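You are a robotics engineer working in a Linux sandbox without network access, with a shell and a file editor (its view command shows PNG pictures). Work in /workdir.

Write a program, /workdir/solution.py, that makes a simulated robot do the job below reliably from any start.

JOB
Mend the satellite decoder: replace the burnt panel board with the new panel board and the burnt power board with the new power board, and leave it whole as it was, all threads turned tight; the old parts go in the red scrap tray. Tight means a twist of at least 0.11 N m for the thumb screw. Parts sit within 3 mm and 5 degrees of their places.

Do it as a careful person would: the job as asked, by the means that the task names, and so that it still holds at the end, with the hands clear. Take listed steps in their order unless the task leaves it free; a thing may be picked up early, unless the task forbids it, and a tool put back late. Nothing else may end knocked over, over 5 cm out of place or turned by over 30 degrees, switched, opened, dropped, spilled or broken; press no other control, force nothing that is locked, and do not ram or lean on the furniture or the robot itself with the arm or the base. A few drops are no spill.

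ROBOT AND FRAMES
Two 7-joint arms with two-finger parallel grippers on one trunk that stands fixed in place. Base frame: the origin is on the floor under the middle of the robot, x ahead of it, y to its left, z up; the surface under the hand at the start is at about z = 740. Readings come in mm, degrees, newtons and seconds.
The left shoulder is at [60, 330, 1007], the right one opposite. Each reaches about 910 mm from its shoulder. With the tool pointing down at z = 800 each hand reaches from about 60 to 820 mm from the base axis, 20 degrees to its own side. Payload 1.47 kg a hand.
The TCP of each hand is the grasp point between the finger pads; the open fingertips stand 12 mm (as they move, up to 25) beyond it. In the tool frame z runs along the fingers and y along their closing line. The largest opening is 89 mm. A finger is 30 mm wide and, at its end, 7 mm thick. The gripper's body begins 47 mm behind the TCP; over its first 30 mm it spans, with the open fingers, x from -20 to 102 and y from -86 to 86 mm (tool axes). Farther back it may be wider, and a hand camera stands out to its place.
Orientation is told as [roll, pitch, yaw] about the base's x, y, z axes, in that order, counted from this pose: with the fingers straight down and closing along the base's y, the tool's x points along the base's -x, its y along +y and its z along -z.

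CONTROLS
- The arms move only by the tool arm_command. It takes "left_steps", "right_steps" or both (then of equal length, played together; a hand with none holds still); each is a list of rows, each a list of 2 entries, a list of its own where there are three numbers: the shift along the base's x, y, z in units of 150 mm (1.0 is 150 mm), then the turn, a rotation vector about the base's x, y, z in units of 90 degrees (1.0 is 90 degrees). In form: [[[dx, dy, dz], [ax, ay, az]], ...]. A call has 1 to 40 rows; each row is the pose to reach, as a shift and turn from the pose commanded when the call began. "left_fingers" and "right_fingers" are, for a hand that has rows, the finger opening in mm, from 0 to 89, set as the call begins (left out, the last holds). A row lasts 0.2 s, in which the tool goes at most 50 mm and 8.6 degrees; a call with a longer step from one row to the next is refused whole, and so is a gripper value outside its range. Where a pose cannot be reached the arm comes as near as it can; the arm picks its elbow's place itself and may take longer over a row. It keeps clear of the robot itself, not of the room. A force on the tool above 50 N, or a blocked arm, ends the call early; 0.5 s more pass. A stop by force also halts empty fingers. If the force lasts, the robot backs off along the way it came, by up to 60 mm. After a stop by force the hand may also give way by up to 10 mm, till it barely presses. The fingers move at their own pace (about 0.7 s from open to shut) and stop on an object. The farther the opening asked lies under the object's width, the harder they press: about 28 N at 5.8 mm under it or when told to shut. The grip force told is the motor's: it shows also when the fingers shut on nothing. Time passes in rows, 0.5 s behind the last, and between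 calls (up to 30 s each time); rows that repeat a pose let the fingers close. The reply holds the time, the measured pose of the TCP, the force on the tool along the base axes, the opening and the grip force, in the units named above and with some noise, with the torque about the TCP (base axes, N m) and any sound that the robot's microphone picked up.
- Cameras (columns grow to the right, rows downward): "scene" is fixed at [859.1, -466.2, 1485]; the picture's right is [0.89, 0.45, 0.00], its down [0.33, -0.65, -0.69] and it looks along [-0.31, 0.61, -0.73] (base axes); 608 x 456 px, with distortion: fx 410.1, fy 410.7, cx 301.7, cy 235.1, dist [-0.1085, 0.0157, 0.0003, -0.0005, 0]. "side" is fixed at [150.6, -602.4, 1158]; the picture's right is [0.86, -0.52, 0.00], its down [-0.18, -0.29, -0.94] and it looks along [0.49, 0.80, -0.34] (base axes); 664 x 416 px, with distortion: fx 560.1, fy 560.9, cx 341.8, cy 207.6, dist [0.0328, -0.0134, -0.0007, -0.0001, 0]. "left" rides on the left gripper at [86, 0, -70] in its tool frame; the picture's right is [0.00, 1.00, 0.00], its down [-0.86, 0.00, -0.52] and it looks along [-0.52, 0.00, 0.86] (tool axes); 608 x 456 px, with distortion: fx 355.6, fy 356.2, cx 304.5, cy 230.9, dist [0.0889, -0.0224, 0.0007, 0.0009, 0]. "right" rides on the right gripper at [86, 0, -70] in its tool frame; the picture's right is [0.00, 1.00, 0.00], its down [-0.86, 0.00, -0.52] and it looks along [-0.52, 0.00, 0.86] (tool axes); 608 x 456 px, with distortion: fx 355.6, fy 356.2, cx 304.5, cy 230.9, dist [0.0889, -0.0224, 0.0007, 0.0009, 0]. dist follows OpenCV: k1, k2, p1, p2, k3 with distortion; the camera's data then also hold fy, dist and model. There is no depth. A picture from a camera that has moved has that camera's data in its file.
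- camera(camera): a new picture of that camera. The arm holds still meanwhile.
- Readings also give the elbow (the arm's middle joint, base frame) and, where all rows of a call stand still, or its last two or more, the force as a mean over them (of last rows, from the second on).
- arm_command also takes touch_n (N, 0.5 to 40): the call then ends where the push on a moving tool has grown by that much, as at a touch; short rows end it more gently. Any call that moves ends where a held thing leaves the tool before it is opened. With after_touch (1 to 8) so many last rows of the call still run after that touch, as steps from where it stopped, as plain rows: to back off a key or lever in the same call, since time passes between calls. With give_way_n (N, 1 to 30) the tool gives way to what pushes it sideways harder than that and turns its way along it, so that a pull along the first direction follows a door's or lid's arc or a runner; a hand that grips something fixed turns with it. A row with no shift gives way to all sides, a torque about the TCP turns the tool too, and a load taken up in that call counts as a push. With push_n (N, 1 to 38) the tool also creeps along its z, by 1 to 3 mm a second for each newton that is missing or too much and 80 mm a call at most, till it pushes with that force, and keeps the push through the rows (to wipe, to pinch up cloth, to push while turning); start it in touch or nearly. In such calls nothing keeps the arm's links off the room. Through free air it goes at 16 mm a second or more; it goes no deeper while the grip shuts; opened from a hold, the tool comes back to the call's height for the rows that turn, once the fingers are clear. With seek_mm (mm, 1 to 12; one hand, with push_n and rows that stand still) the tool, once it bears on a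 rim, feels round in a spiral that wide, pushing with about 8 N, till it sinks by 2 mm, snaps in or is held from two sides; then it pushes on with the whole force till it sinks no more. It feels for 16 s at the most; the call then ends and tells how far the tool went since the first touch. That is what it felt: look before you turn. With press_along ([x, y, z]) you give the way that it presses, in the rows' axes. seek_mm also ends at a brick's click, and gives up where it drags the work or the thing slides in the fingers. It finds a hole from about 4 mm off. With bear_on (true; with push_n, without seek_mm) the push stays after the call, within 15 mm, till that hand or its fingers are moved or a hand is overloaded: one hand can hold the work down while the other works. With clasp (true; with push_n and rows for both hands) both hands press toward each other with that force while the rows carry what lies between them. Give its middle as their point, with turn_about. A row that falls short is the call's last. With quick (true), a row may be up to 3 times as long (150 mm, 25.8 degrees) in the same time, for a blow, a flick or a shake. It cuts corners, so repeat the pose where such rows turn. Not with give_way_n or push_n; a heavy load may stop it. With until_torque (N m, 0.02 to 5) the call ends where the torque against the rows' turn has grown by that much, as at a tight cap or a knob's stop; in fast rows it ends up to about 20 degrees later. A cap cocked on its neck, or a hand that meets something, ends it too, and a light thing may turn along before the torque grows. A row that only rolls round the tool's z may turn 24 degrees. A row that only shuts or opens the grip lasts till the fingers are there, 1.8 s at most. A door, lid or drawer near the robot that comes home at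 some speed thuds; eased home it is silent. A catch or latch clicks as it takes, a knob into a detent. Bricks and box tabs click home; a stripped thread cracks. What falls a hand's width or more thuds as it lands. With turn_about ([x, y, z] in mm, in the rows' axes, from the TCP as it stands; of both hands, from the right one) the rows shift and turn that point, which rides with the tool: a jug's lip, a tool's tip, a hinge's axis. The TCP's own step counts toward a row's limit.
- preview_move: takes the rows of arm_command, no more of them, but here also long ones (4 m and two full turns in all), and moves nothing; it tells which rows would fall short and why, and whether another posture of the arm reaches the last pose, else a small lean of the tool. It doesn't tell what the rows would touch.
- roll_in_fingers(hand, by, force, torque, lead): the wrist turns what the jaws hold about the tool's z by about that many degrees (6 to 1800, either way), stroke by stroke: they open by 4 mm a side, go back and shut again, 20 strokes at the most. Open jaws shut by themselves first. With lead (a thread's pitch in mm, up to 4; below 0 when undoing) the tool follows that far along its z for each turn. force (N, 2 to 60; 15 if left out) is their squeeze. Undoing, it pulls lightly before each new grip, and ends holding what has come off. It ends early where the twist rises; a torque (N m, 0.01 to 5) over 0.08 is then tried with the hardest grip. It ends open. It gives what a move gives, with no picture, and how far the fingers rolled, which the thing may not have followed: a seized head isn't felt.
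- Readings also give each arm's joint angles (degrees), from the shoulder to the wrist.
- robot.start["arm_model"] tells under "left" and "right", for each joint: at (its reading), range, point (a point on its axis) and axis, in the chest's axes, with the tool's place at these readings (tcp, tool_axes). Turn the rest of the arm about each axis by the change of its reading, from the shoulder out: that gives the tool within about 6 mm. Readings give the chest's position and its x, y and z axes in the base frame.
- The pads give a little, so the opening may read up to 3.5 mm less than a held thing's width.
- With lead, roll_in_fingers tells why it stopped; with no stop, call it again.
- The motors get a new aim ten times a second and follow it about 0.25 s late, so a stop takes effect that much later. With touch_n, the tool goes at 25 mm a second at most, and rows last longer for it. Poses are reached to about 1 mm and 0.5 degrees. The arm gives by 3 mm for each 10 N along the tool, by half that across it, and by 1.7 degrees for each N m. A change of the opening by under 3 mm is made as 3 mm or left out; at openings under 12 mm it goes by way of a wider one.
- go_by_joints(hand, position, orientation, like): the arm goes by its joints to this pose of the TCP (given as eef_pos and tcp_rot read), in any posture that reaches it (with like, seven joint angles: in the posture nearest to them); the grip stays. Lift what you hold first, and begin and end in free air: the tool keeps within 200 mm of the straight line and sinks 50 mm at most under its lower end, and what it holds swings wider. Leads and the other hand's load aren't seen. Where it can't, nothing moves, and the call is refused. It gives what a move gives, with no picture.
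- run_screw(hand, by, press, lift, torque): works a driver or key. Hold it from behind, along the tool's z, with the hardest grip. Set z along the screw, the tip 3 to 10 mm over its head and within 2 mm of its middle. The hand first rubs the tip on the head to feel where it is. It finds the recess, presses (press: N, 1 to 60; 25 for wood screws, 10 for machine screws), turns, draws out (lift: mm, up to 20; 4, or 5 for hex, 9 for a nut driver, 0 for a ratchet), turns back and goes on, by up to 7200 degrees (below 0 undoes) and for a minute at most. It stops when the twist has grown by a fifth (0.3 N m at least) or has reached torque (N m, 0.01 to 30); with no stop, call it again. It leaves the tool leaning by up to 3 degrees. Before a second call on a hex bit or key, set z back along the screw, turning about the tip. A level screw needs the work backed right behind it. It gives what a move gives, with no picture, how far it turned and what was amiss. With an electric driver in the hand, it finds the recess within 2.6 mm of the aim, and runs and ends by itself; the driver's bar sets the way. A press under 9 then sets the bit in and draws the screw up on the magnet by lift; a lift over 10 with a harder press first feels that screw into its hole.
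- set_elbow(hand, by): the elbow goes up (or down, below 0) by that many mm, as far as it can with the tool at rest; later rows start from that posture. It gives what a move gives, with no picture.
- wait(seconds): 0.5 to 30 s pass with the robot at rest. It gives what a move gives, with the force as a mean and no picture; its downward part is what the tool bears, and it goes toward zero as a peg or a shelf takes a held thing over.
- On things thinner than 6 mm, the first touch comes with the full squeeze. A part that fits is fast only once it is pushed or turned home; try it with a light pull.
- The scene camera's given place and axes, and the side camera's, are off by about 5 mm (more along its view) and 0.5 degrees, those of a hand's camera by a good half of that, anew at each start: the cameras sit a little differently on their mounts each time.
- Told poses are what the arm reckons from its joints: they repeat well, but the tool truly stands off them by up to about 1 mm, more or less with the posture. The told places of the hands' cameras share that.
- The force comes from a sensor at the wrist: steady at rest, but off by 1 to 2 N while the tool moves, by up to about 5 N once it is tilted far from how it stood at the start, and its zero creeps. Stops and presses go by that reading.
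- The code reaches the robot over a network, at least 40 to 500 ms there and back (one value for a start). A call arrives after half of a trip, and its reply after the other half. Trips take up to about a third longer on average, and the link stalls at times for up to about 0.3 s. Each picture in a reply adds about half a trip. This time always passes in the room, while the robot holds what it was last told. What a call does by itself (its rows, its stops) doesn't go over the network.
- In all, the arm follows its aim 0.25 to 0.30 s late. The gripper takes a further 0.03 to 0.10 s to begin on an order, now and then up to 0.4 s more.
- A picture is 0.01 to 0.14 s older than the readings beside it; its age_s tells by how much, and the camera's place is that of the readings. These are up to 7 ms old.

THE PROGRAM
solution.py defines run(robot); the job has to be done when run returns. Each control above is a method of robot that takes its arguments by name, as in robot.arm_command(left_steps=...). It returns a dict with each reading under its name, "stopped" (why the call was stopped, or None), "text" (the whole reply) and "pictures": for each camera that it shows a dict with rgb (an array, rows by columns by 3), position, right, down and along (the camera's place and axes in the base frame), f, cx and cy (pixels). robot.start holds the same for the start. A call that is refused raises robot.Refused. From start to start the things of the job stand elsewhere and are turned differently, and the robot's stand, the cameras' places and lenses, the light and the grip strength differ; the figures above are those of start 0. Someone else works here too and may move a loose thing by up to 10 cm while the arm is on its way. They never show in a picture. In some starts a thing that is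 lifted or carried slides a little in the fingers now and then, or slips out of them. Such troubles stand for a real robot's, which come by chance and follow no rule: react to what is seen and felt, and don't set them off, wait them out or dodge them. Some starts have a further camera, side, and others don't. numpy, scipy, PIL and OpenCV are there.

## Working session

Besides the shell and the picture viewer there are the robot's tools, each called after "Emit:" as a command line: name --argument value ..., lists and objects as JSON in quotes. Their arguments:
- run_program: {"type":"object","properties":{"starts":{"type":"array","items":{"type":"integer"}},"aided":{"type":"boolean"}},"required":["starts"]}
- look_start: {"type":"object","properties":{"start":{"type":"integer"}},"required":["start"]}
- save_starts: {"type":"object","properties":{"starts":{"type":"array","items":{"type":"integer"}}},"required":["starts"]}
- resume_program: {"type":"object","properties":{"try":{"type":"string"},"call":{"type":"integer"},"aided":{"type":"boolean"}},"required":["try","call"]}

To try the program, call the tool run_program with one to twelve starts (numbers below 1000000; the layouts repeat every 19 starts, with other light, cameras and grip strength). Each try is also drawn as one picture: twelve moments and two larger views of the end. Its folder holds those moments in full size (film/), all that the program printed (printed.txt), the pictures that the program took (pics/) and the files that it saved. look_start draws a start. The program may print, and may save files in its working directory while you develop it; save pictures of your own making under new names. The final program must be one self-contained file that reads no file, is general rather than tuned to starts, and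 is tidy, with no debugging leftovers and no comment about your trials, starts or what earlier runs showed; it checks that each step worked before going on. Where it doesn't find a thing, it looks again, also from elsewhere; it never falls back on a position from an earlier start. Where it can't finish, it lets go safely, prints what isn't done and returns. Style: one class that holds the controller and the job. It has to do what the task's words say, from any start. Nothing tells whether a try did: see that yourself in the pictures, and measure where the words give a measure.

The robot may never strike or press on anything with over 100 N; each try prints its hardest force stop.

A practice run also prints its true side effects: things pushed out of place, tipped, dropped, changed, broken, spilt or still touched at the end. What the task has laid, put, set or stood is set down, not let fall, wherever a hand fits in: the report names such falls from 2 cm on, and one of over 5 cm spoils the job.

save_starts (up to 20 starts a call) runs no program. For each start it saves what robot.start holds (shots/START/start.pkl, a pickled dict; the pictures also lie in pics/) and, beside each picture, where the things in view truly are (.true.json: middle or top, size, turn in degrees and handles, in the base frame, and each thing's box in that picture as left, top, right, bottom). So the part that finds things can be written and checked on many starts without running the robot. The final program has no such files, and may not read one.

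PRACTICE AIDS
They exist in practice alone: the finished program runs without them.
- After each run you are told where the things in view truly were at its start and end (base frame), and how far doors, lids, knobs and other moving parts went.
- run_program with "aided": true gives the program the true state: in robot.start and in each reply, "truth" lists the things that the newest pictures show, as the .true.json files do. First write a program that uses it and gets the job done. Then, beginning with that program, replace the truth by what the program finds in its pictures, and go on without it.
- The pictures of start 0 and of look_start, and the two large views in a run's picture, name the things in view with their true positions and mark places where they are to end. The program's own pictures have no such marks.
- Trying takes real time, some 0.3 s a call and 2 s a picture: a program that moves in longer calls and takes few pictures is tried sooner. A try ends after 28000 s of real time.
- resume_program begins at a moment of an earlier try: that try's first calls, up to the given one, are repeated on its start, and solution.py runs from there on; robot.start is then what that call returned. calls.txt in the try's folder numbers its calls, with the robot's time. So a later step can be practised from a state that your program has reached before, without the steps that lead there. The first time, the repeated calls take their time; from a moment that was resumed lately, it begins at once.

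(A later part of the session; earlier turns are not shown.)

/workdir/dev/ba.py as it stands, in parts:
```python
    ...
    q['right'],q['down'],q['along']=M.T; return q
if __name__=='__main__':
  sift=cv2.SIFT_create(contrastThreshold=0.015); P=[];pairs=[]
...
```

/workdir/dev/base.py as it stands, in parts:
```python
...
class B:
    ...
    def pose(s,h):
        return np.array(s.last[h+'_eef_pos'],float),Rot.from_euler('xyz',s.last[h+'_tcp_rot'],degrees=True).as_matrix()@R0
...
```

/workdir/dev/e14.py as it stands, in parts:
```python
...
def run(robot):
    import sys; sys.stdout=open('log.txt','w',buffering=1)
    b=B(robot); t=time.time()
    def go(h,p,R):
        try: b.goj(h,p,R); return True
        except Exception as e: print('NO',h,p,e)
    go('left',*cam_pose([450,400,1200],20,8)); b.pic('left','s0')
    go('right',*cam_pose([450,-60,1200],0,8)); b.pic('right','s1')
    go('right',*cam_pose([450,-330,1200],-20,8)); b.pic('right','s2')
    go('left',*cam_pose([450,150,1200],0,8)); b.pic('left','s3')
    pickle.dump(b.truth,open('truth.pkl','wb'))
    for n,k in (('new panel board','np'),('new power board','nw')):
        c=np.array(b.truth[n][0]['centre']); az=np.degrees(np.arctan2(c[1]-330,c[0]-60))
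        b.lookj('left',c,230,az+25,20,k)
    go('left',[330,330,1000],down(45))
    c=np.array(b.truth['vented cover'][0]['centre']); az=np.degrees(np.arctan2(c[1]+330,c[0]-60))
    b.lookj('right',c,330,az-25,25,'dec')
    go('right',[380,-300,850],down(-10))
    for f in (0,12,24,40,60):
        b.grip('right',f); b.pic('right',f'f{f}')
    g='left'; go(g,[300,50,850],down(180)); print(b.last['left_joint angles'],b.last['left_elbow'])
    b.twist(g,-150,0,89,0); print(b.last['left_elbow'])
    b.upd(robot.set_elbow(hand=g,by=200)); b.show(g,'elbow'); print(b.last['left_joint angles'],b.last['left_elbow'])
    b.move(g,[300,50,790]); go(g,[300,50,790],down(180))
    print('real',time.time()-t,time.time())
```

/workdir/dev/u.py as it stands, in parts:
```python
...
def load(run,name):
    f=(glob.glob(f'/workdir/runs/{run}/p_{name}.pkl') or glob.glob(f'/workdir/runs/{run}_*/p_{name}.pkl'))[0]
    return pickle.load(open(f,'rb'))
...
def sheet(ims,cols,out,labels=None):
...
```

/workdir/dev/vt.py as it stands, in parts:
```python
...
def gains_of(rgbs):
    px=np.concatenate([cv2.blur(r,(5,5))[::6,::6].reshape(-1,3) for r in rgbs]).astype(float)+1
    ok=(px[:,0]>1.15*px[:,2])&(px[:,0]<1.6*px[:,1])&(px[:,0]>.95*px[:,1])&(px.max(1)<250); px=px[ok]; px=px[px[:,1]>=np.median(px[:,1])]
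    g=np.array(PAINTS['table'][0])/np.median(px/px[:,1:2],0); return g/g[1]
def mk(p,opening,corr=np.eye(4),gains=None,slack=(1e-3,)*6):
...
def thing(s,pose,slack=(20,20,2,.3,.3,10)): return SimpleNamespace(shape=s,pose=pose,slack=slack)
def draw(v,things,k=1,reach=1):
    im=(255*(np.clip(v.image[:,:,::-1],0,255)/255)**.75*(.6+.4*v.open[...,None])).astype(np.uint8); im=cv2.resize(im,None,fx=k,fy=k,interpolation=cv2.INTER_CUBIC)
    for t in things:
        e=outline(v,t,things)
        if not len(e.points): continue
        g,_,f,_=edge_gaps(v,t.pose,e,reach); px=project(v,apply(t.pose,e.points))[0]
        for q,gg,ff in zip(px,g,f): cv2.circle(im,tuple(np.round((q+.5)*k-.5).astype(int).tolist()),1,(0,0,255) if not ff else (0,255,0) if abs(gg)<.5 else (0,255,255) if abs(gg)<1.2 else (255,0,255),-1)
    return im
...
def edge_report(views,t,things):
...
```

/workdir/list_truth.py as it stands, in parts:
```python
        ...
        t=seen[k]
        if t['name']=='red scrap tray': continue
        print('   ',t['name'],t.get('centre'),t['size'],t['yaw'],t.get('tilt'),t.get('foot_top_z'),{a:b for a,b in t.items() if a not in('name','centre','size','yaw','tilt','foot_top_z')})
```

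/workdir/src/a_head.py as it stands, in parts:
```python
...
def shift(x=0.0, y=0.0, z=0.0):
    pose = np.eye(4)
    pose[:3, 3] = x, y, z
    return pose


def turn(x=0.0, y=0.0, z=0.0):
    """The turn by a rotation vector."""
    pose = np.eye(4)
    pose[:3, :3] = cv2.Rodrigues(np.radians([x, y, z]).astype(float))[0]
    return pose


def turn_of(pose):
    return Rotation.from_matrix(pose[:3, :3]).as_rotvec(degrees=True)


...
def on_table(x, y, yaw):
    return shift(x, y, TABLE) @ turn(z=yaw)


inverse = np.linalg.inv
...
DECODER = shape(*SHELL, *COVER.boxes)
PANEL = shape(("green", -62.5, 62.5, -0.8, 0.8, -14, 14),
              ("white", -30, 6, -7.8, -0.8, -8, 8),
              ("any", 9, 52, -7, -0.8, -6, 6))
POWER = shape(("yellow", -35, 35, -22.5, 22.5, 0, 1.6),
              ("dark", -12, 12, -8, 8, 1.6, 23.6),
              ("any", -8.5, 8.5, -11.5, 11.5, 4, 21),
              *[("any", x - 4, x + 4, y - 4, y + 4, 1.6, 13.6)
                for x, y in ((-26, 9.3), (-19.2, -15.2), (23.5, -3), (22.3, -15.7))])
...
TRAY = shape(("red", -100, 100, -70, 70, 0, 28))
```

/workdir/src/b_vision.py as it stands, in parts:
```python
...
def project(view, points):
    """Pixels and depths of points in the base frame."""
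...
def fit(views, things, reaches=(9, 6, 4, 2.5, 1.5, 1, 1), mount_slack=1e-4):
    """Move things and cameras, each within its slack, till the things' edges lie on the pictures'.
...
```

```bash
cd /workdir/dev; cat > t2.py <<'EOF'
from vt import *
def data(s):
    r='01[45]_start%d'%s; T=pickle.load(open(glob.glob(f'/workdir/runs/{r}/truth.pkl')[0],'rb'))
    P={}
    for k in ('s0','s3','np','nw','s1','s2','dec'):
        try: P[k]=load(r,k)[0]
        except IndexError: pass
    GL=gains_of([P[k]['rgb'] for k in ('s0','s3')]); GR=gains_of([P[k]['rgb'] for k in ('s1','s2')])
    V={k:mk(p,89,gains=GL if k in ('s0','s3','np','nw') else GR) for k,p in P.items()}
    g=lambda n:(T[n][0]['centre'],T[n][0]['yaw'])
    c,y=g('vented cover'); dec=on_table(c[0],c[1],y)@shift(0,-2,0)
    c,y=g('new power board'); pw=on_table(c[0],c[1],y)
    c,y=g('new panel board'); pa=shift(*c)@turn(z=y)@turn(x=90)@shift(0,3.5,0)
    c,y=g('scrap tray'); tr=on_table(c[0],c[1],y)
    return V,dict(dec=thing(DECODER,dec),pw=thing(POWER,pw),pa=thing(PANEL,pa,(20,4,20,3,10,3)),tr=thing(TRAY,tr))
if __name__=='__main__':
  ims=[];im2=[]
  for s in range(19):
    V,T=data(s); out=f'{s:2d}'
    for k,n in (('dec','dec'),('np','pa'),('nw','pw')):
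        if k not in V: out+=' '*47; continue
        t=T[n]; p0=t.pose.copy(); v=V[k]; fit([v],[t]); d=inverse(p0)@t.pose; out+=f' | {np.round(d[:3,3],1)} {np.round(turn_of(d),1)} {t.score:.2f}'
        c=project(v,t.pose[:3,3])[0].astype(int)
        if k!='dec': im2.append(np.pad(draw(v,[t],1),((200,200),(200,200),(0,0)))[c[1]+90:c[1]+310,c[0]+90:c[0]+310])
        elif s in (1,5,9): ims.append(draw(v,[t]))
        if s==1 : edge_report([v],t,[t])
    print(out)
  sheet(im2,8,'a'); sheet(ims,3,'b')
EOF
python3 t2.py
```

```text
 0                                                | [ 0.4 -4.2  1.4] [-0.4  0.4  0.9] 0.99 | [ 0.9  0.2 -0.4] [ 0.   0.  -0.5] 0.76
(-113.6, -75.3, '*') [0.01 0.03 0.  ] 0:+0.03
(113.6, -75.3, '*') [-0.07  0.1   0.  ] 0:-0.13
('*', 74.0, 47.0) [ 0.   -0.1  -0.01] 0:-0.09
(-114.0, '*', 47.0) [ 0.13  0.   -0.01] 0:+0.12
(114.0, '*', 47.0) [-0.09  0.   -0.  ] 0:-0.08
('*', -0.8, 14.0) [ 0.   -0.02  0.01] 0:-0.02
('*', 0.8, -14.0) [ 0.    0.03 -0.01] 0:+0.02
(-62.5, 0.8, '*') [ 0.02 -0.01  0.  ] 0:+0.02
(62.5, 0.8, '*') [-0.01 -0.    0.  ] 0:-0.01
('*', -22.5, 0.0) [0.   0.02 0.  ] 0:+0.02
('*', 22.5, 1.6) [0.   0.4  0.02] 0:+0.39
(-35.0, '*', 0.0) [-0.34  0.   -0.01] 0:-0.34
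(35.0, '*', 1.6) [-0.  0. -0.] 0:-0.00
(-12.0, '*', 1.6) [0.71 0.   0.02] 0:+0.71
(12.0, '*', 23.6) [1.11 0.   0.06] 0:+1.08
(-12.0, 8.0, '*') [ 0.5  -0.51  0.  ] 0:+0.73
 1 | [ 0.5 -3.9  1.6] [-0.1 -0.   0.1] 1.00 | [ 0.4  0.7 -2.2] [ 0.7 -0.1  0.2] 0.99 | [2.2 0.3 1.1] [0.  0.  0.7] 0.75
 2 | [ 1.8  0.9 -3.5] [-0.  -0.2 -0.1] 0.95 | [0.1 1.8 5.4] [-0.4 -0.1 -0.2] 0.99 | [-5.1  0.4  2.8] [0.  0.  1.6] 0.71
 3 | [-1.4  1.2 -1.8] [0.1 0.4 0.1] 1.00 | [-0.6  2.2 -2.4] [ 1.2 -1.   1.5] 0.97 | [-1.6  1.8  1. ] [0.  0.  1.3] 0.69
 4 | [ 2.4 -4.9  0.1] [ 0.  -0.5 -0. ] 0.98 | [ 2.8 -4.5 -0.9] [-0.2 -0.5 -0.8] 0.99 | [-0.3  2.  -1.2] [-0.  -0.  -0.4] 0.83
 5 | [-0.6  1.9 -0.4] [ 0.1 -0.2  0.5] 1.00 | [ 0.7 -3.2  2.8] [ 0.3  0.  -0. ] 0.99 | [1.5 2.8 0.7] [ 0.  -0.   0.4] 0.84
 6 | [ 2.4  2.3 -5.4] [-0.1  0.1 -0.1] 0.96 | [ 0.9 -0.2  2.7] [ 0.1 -0.1 -0.5] 0.99 | [-0.1 -2.5  1.7] [-0.  -0.  -0.4] 0.85
 7 | [ 5.7 -1.7  5.7] [ 0.1 -0.2  0.1] 1.00 | [-6.8  4.6  1.5] [ 0.3 -0.2 -0.2] 0.94 | [-5.4 -2.1  1. ] [-0.   0.   0.7] 0.63
 8                                                | [-1.7 -4.  -0.9] [ 0.2 -0.3 -0.8] 0.99 | [ 0.1  2.2 -1. ] [ 0.  -0.   0.2] 0.74
 9 | [-1.5 -4.5 -3.5] [-0.1  0.2 -0.6] 0.99 | [0.  0.8 0.6] [0.2 0.6 0.8] 0.93 | [-0.3 -0.5  1.3] [ 0.  -0.   0.8] 0.61
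10 | [-2.4  0.9 -0.7] [-0.   0.4 -0. ] 1.00 | [ 0.8  1.  -1.9] [-0.4  0.5  0.3] 1.00 | [-3.3 -1.4  1.9] [ 0.  -0.   0.2] 0.82
11 | [-0.9 -3.7  5.9] [ 0.   0.1 -0.2] 0.99 | [-7.   2.6 -0.6] [ 0.6  0.3 -0. ] 0.93 | [5.6 4.1 2.2] [0. 0. 0.] 0.79
12                                                | [-0.4  2.3 -0.5] [-0.2  0.8  0.2] 0.99 | [ 0.5 -1.   0.9] [-0. -0.  1.] 0.55
13 | [-2.3  1.2 -4.7] [ 0.  -0.3  0.1] 1.00 | [ 4.9  2.1 -0.3] [-0.1  0.5 -0.3] 0.99 | [-2.7 -3.2  0.3] [ 0.  -0.   1.1] 0.58
14 | [ 1.7 -1.5  6. ] [-0.  -0.1 -0.1] 1.00 | [ 2.1 -1.4 -0.4] [-0.6 -0.5 -1.6] 0.94 | [ 0.6 -0.7 -0.3] [-0.   0.   0.6] 0.72
15 | [-0.4 -0.5 -3.5] [-0.   0.1 -0.5] 1.00 | [-0.3  0.6 -4. ] [-0.3  0.1  0.3] 0.95 | [-0.3 -3.9  0.8] [ 0.  -0.  -0.3] 0.83
16 | [ 2.8  0.4 -3.4] [-0.  -0.2  0.1] 0.99 | [ 4.9  5.  -1. ] [-0.9 -0.  -0.1] 1.00 | [ 4.3 -1.2  2.4] [-0.   0.  -0.5] 0.80
17 | [0.1 1.3 0.8] [ 0.   0.  -0.2] 1.00 | [ 1.7 -0.5  2.1] [ 0.5 -0.5 -0.8] 0.99 | [ 1.3 -2.9  1.6] [ 0. -0. -0.] 0.76
18 | [-0.9 -2.3 -2.3] [0.  0.2 0.2] 0.97 | [-1.5 -0.4  0.8] [-0.6  0.2  0.3] 1.00 | [-0.7  0.8 -0.1] [ 0.  -0.   0.3] 0.79
```

View /workdir/v/a.png

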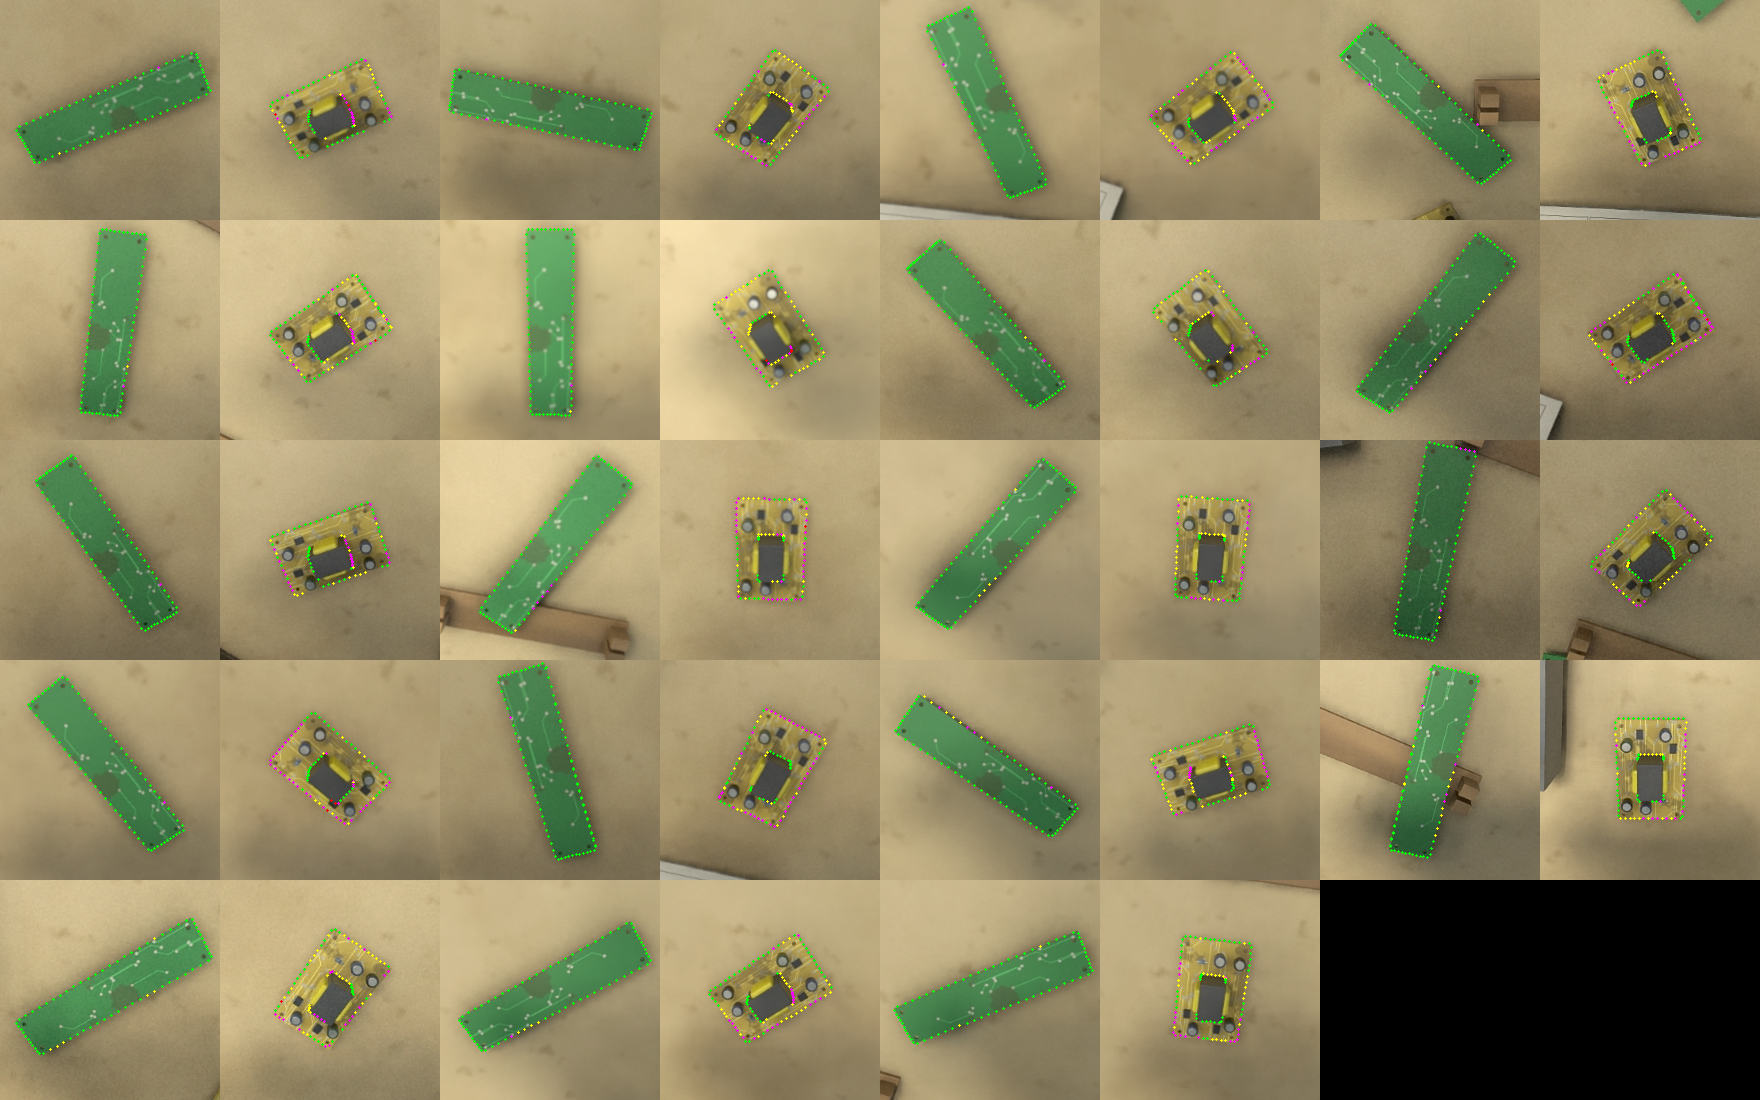

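```bash
cd /workdir && ls && ls src dev && cat src/a_head.py && cat src/b_vision.py
```

```text
dev
list_truth.py
pics
runs
shots
solution.py
src
start0
v
dev:
ba.py
base.py
e1.py
e10.py
e11.py
e12.py
e13.py
e14.py
e2.py
e3.py
e4.py
e5.py
e6.py
e7.py
e8.py
e9.py
m.py
t.py
t1.py
t2.py
u.py
vt.py

src:
a_head.py
b_vision.py
"""Mend the satellite decoder: open it, change its two burnt boards and close it again.

Lengths are in mm, angles in degrees, forces in newtons. A pose is a 4 x 4 matrix.
"""
from itertools import product
from types import SimpleNamespace

import cv2
import numpy as np
from scipy import ndimage
from scipy.spatial.transform import Rotation

TABLE = 740.0
HANDS = ("left", "right")
OTHER = {"left": "right", "right": "left"}


# ---------------------------------------------------------------- poses

def shift(x=0.0, y=0.0, z=0.0):
    pose = np.eye(4)
    pose[:3, 3] = x, y, z
    return pose


def turn(x=0.0, y=0.0, z=0.0):
    """The turn by a rotation vector."""
    pose = np.eye(4)
    pose[:3, :3] = cv2.Rodrigues(np.radians([x, y, z]).astype(float))[0]
    return pose


def turn_of(pose):
    return Rotation.from_matrix(pose[:3, :3]).as_rotvec(degrees=True)


def yaw_of(pose):
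    return np.degrees(np.arctan2(pose[1, 0], pose[0, 0]))


def wrap(angle):
    return (angle + 180) % 360 - 180


def apply(pose, points):
    return np.asarray(points, float) @ pose[:3, :3].T + pose[:3, 3]


def unit(vectors):
    return vectors / np.linalg.norm(vectors, axis=-1, keepdims=True)


def on_table(x, y, yaw):
    return shift(x, y, TABLE) @ turn(z=yaw)


inverse = np.linalg.inv
length = np.linalg.norm
DOWN = turn(y=180)


# ---------------------------------------------------------------- the parts

# Colour of each surface, and how sure it is to be brighter (+) or darker (-) than its neighbours.
# "any" hides what is behind it and is not measured itself.
PAINTS = {
    "table": ((196, 172, 120), 0.1),
    "grey": ((86, 88, 90), 0.0),
    "green": ((45, 110, 50), 0.0),
    "yellow": ((170, 140, 45), 0.0),
    "blue": ((45, 70, 140), 0.0),
    "red": ((165, 50, 42), 0.0),
    "white": ((190, 188, 180), 0.3),
    "dark": ((40, 40, 40), -0.5),
    "slot": ((40, 41, 42), -0.5),
    "any": ((90, 90, 90), 0.0),
}
PAINT = {name: index for index, name in enumerate(PAINTS)}


def shape(*boxes):
    """A body made of boxes (paint, x0, x1, y0, y1, z0, z1), with points along its edges."""
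    low = np.array([np.minimum(box[1::2], box[2::2]) for box in boxes], float)
    high = np.array([np.maximum(box[1::2], box[2::2]) for box in boxes], float)
    paint = np.array([PAINT[box[0]] for box in boxes])
    corners = np.array([list(product(*zip(a, b))) for a, b in zip(low, high)])
    points, ways = [np.zeros((0, 3))], [np.zeros((0, 3))]
    for k, axis in product(np.flatnonzero(paint != PAINT["any"]), range(3)):
        size = high[k, axis] - low[k, axis]
        count = int(min(size / 2.5, 2.2 * size ** 0.5))
        way = np.tile(np.eye(3)[axis], (count, 1))
        for corner in corners[k][corners[k][:, axis] == low[k, axis]]:
            points.append(corner + way * ((np.arange(count) + 0.5) * size / max(count, 1))[:, None])
            ways.append(way)
    return SimpleNamespace(boxes=boxes, low=low, high=high, paint=paint, corners=corners,
                           points=np.vstack(points), ways=np.vstack(ways))


def both_sides(paint, x0, x1, *rest):
    return (paint, x0, x1, *rest), (paint, -x0, -x1, *rest)


# The decoder's frame: the origin lies on the table under the vent, y points to the screws' side.
SHELL = (("grey", -109.7, 109.7, -71, 69.7, 3, 5),
         *both_sides("grey", 108, 110, -71, 69.7, 3, 24),
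         ("grey", -109.7, 109.7, 67.3, 69.8, 3, 44.4),
         ("grey", -113.6, 113.6, -75.3, -70.9, 4, 47),
         ("any", -118, 118, -79, 74, 0, 4.9))
BASE = shape(*SHELL,
             *both_sides("any", 91, 105, 52, 66, 5, 45),
             *both_sides("any", 56, 66.5, -51, -41, 5, 29),
             ("green", -3.5, 91.5, -30.5, 54.5, 8.6, 10.1),
             ("white", 28.3, 71.7, 24.3, 49.7, 20.1, 20.2),
             ("white", 27.9, 52.1, -26, -16, 30.7, 30.8))
COVER = shape(("grey", -114, 114, -70, 74, 45, 47),
              *both_sides("grey", 112, 114, -70, 74, 10, 47),
              ("grey", -50, 50, -20, 20, 47, 59),
              *[("slot", x - 1, x + 1, -14, 14, 59, 59.1) for x in range(-42, 43, 6)],
              *both_sides("any", 88, 108, 49, 69, 47, 66))
DECODER = shape(*SHELL, *COVER.boxes)
PANEL = shape(("green", -62.5, 62.5, -0.8, 0.8, -14, 14),
              ("white", -30, 6, -7.8, -0.8, -8, 8),
              ("any", 9, 52, -7, -0.8, -6, 6))
POWER = shape(("yellow", -35, 35, -22.5, 22.5, 0, 1.6),
              ("dark", -12, 12, -8, 8, 1.6, 23.6),
              ("any", -8.5, 8.5, -11.5, 11.5, 4, 21),
              *[("any", x - 4, x + 4, y - 4, y + 4, 1.6, 13.6)
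                for x, y in ((-26, 9.3), (-19.2, -15.2), (23.5, -3), (22.3, -15.7))])
PLUG = shape(("blue", -12, 12, -6, 6, 9, 20.6),
             ("blue", -12, 12, -30, -6, 17.6, 20.6),
             ("blue", -12, 12, -30, -18, 12.6, 20.6),
             ("any", -10, 10, -1.5, 1.5, 0, 9))
TRAY = shape(("red", -100, 100, -70, 70, 0, 28))


# ---------------------------------------------------------------- seeing

def gripper_boxes(opening):
    """Corners of the fingers and of the gripper's body in the tool frame, with a little to spare."""
    tip, inner = 24.3 - 12.3 * (opening / 89) ** 3, opening / 2 - 1
    boxes = [("any", -24, 104, -opening / 2 - 46, opening / 2 + 46, -130, -45)]
    for side in (1, -1):
        boxes += [("any", -17, 17, side * inner, side * (inner + 8), tip - 42, tip + 1),
                  ("any", -17, 17, side * inner, side * (inner + 14), tip - 42, tip - 14),
                  ("any", -19, 19, side * inner, side * (inner + 22), tip - 60, tip - 34),
                  ("any", -19, 19, side * inner, side * (inner + 36), tip - 75, tip - 48)]
    return shape(*boxes).corners


def project(view, points):
    """Pixels and depths of points in the base frame."""
    local = apply(inverse(view.eye), points)
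    depth = np.maximum(local[..., 2], 1.0)
    x, y = local[..., 0] / depth, local[..., 1] / depth
    k1, k2, p1, p2, k3 = view.dist
    r = np.minimum(x * x + y * y, 1.5)
    gain = 1 + r * (k1 + r * (k2 + r * k3))
    bent = np.stack([x * gain + 2 * p1 * x * y + p2 * (r + 2 * x * x),
                     y * gain + p1 * (r + 2 * y * y) + 2 * p2 * x * y], -1)
    return np.clip(bent * view.focal + view.centre, -9999, 9999), depth


def sample(image, pixels):
    return cv2.remap(image, pixels.astype(np.float32), None, cv2.INTER_LINEAR)


def cast(origin, targets, things):
    """The paint that each ray meets first, and where (1 is at its target)."""
    nearest, paint = np.full(len(targets), np.inf), np.full(len(targets), PAINT["table"])
    for thing in things:
        back = inverse(thing.pose)
        start = apply(back, origin)[..., None, :]
        way = apply(back, targets)[:, None] - start + 1e-9
        a, b = (thing.shape.low - start) / way, (thing.shape.high - start) / way
        enter, leave = np.minimum(a, b).max(2), np.maximum(a, b).min(2)
        enter[(enter > leave) | (enter < 0)] = np.inf
        closer = enter.min(1) < nearest
        nearest[closer] = enter.min(1)[closer]
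        paint[closer] = thing.shape.paint[enter.argmin(1)][closer]
    return paint, nearest


def outline(view, thing, things):
    """Points of a thing's edges at which the view shows one paint next to another."""
    eye = view.eye[:3, 3]
    points = apply(thing.pose, thing.shape.points)
    ways = thing.shape.ways @ thing.pose[:3, :3].T
    pixels, depth = project(view, points)
    keep = sample(view.open, pixels[None])[0] > 0.99
    keep &= np.abs(np.sum(ways * unit(points - eye), 1)) < 0.97
    keep &= cast(eye, points, things)[1] > 1 - 0.3 / depth
    points, ways, depth = points[keep], ways[keep], depth[keep]
    across = unit(np.cross(ways, points - eye))
    step = across * (depth / view.focal[0])[:, None]
    far_a, a, b, far_b = (cast(eye, points + k * step, things)[0] for k in (1.5, 0.1, -0.1, -1.5))
    keep = (a != b) & (a == far_a) & (b == far_b) & (a != PAINT["any"]) & (b != PAINT["any"])
    tone = np.array([unit(np.array(colour, float)) + bright / 3 ** 0.5 for colour, bright in PAINTS.values()])
    back = inverse(thing.pose)
    return SimpleNamespace(points=apply(back, points[keep]), ways=ways[keep] @ back[:3, :3].T,
                           across=across[keep] @ back[:3, :3].T, contrast=unit(tone[a[keep]] - tone[b[keep]]),
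                           fine=(a[keep] == PAINT["slot"]) | (b[keep] == PAINT["slot"]))


def edge_gaps(view, pose, edges, reach):
    """How many pixels each edge lies beside its place, how that changes per mm, and which were found."""
    points = apply(pose, edges.points)
    pixels, depth = project(view, points)
    slopes = np.stack([project(view, points + 0.01 * axis)[0] - pixels for axis in np.eye(3)], 1) / 0.01
    along = unit(np.einsum("ni,nij->nj", edges.ways @ pose[:3, :3].T, slopes) + 1e-9)
    normal = along[:, ::-1] * (1, -1)
    normal *= np.sign(np.einsum("ni,nij,nj->n", edges.across @ pose[:3, :3].T, slopes, normal))[:, None]
    span = np.maximum(reach * view.focal[0] / depth, 3.0)
    steps = np.linspace(-1.4, 1.4, 43)
    line = pixels[:, None] + steps[:, None] * (span[:, None] * normal)[:, None]
    colours = sum(sample(view.image, line + k * along[:, None]) for k in (-2, -1, 0, 1, 2)) / 5
    rise = 7.5 * ndimage.gaussian_filter1d(np.einsum("nsc,nc->ns", colours, edges.contrast), 3, order=1)
    rise *= sample(view.open, line) > 0.99
    before, here, after = rise[:, 5:-7], rise[:, 6:-6], rise[:, 7:-5]
    peaks = here * (here > before) * (here >= after) * (before != 0) * (after != 0)
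    best = np.arange(len(points)), (peaks * (1 - 0.5 * steps[6:-6] ** 2)).argmax(1)
    between = 0.5 * (after[best] - before[best]) / np.maximum(2 * here[best] - before[best] - after[best], 1e-6)
    gaps = (steps[6:-6][best[1]] + np.clip(between, -1, 1) * (steps[1] - steps[0])) * span
    found = (peaks[best] > 2.5) & (~edges.fine | (reach < 3))
    return gaps, np.einsum("nij,nj->ni", slopes, normal), found, span


def leverage(frame, points, slopes):
    """Pixels per mm and per degree when the points move with a frame, along and about its axes."""
    slopes = slopes @ frame[:3, :3]
    return np.hstack([slopes, np.radians(np.cross(apply(inverse(frame), points), slopes))])


def fit(views, things, reaches=(9, 6, 4, 2.5, 1.5, 1, 1), mount_slack=1e-4):
    """Move things and cameras, each within its slack, till the things' edges lie on the pictures'.

    Sets pose and score (the share of its edges that was found) of each thing and returns the
    correction of the mount that all the views have in common.
    """
    movers = [*things, *views]
    slack = np.concatenate([mover.slack for mover in movers] + [np.broadcast_to(mount_slack, 6)])
    moved, mount, edges = np.zeros(len(slack)), np.eye(4), {}
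    for stage, reach in enumerate(reaches):
        rows, gaps, spans = [np.zeros((0, len(slack)))], [[]], [[]]
        hits = [[] for _ in things]
        for (v, view), (t, thing) in product(enumerate(views, len(things)), enumerate(things)):
            if stage % 3 == 0:
                edges[v, t] = outline(view, thing, things)
            if not len(edges[v, t].points):
                continue
            gap, slopes, found, span = edge_gaps(view, thing.pose, edges[v, t], reach)
            hits[t] += list((found & (np.abs(gap) < 1.2))[~edges[v, t].fine])
            points = apply(thing.pose, edges[v, t].points[found])
            row = np.zeros((len(points), len(slack)))
            row[:, 6 * t:6 * t + 6] = leverage(thing.pose, points, slopes[found])
            row[:, 6 * v:6 * v + 6] = row[:, -6:] = -leverage(view.eye, points, slopes[found])
            rows.append(row)
            gaps.append(gap[found])
            spans.append(span[found])
        rows, gaps, spans = np.vstack(rows), np.concatenate(gaps), np.concatenate(spans)
        change = np.zeros(len(slack))
        for width in (1, 0.5, 0.25, 0.15, 0.12):
            weighted = rows.T / (1 + ((gaps - rows @ change) / (width * spans)) ** 2) ** 2
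            change = np.linalg.solve(weighted @ rows + np.diag(slack ** -2.0), weighted @ gaps - moved / slack ** 2)
        moved += change
        steps = [shift(*part[:3]) @ turn(*part[3:]) for part in change.reshape(-1, 6)]
        mount = mount @ steps[-1]
        for thing, step, hit in zip(things, steps, hits):
            thing.pose, thing.score = thing.pose @ step, sum(hit) / max(len(hit), 12)
        for view, step in zip(views, steps[len(things):]):
            view.eye = view.eye @ steps[-1] @ step
    return mount
```

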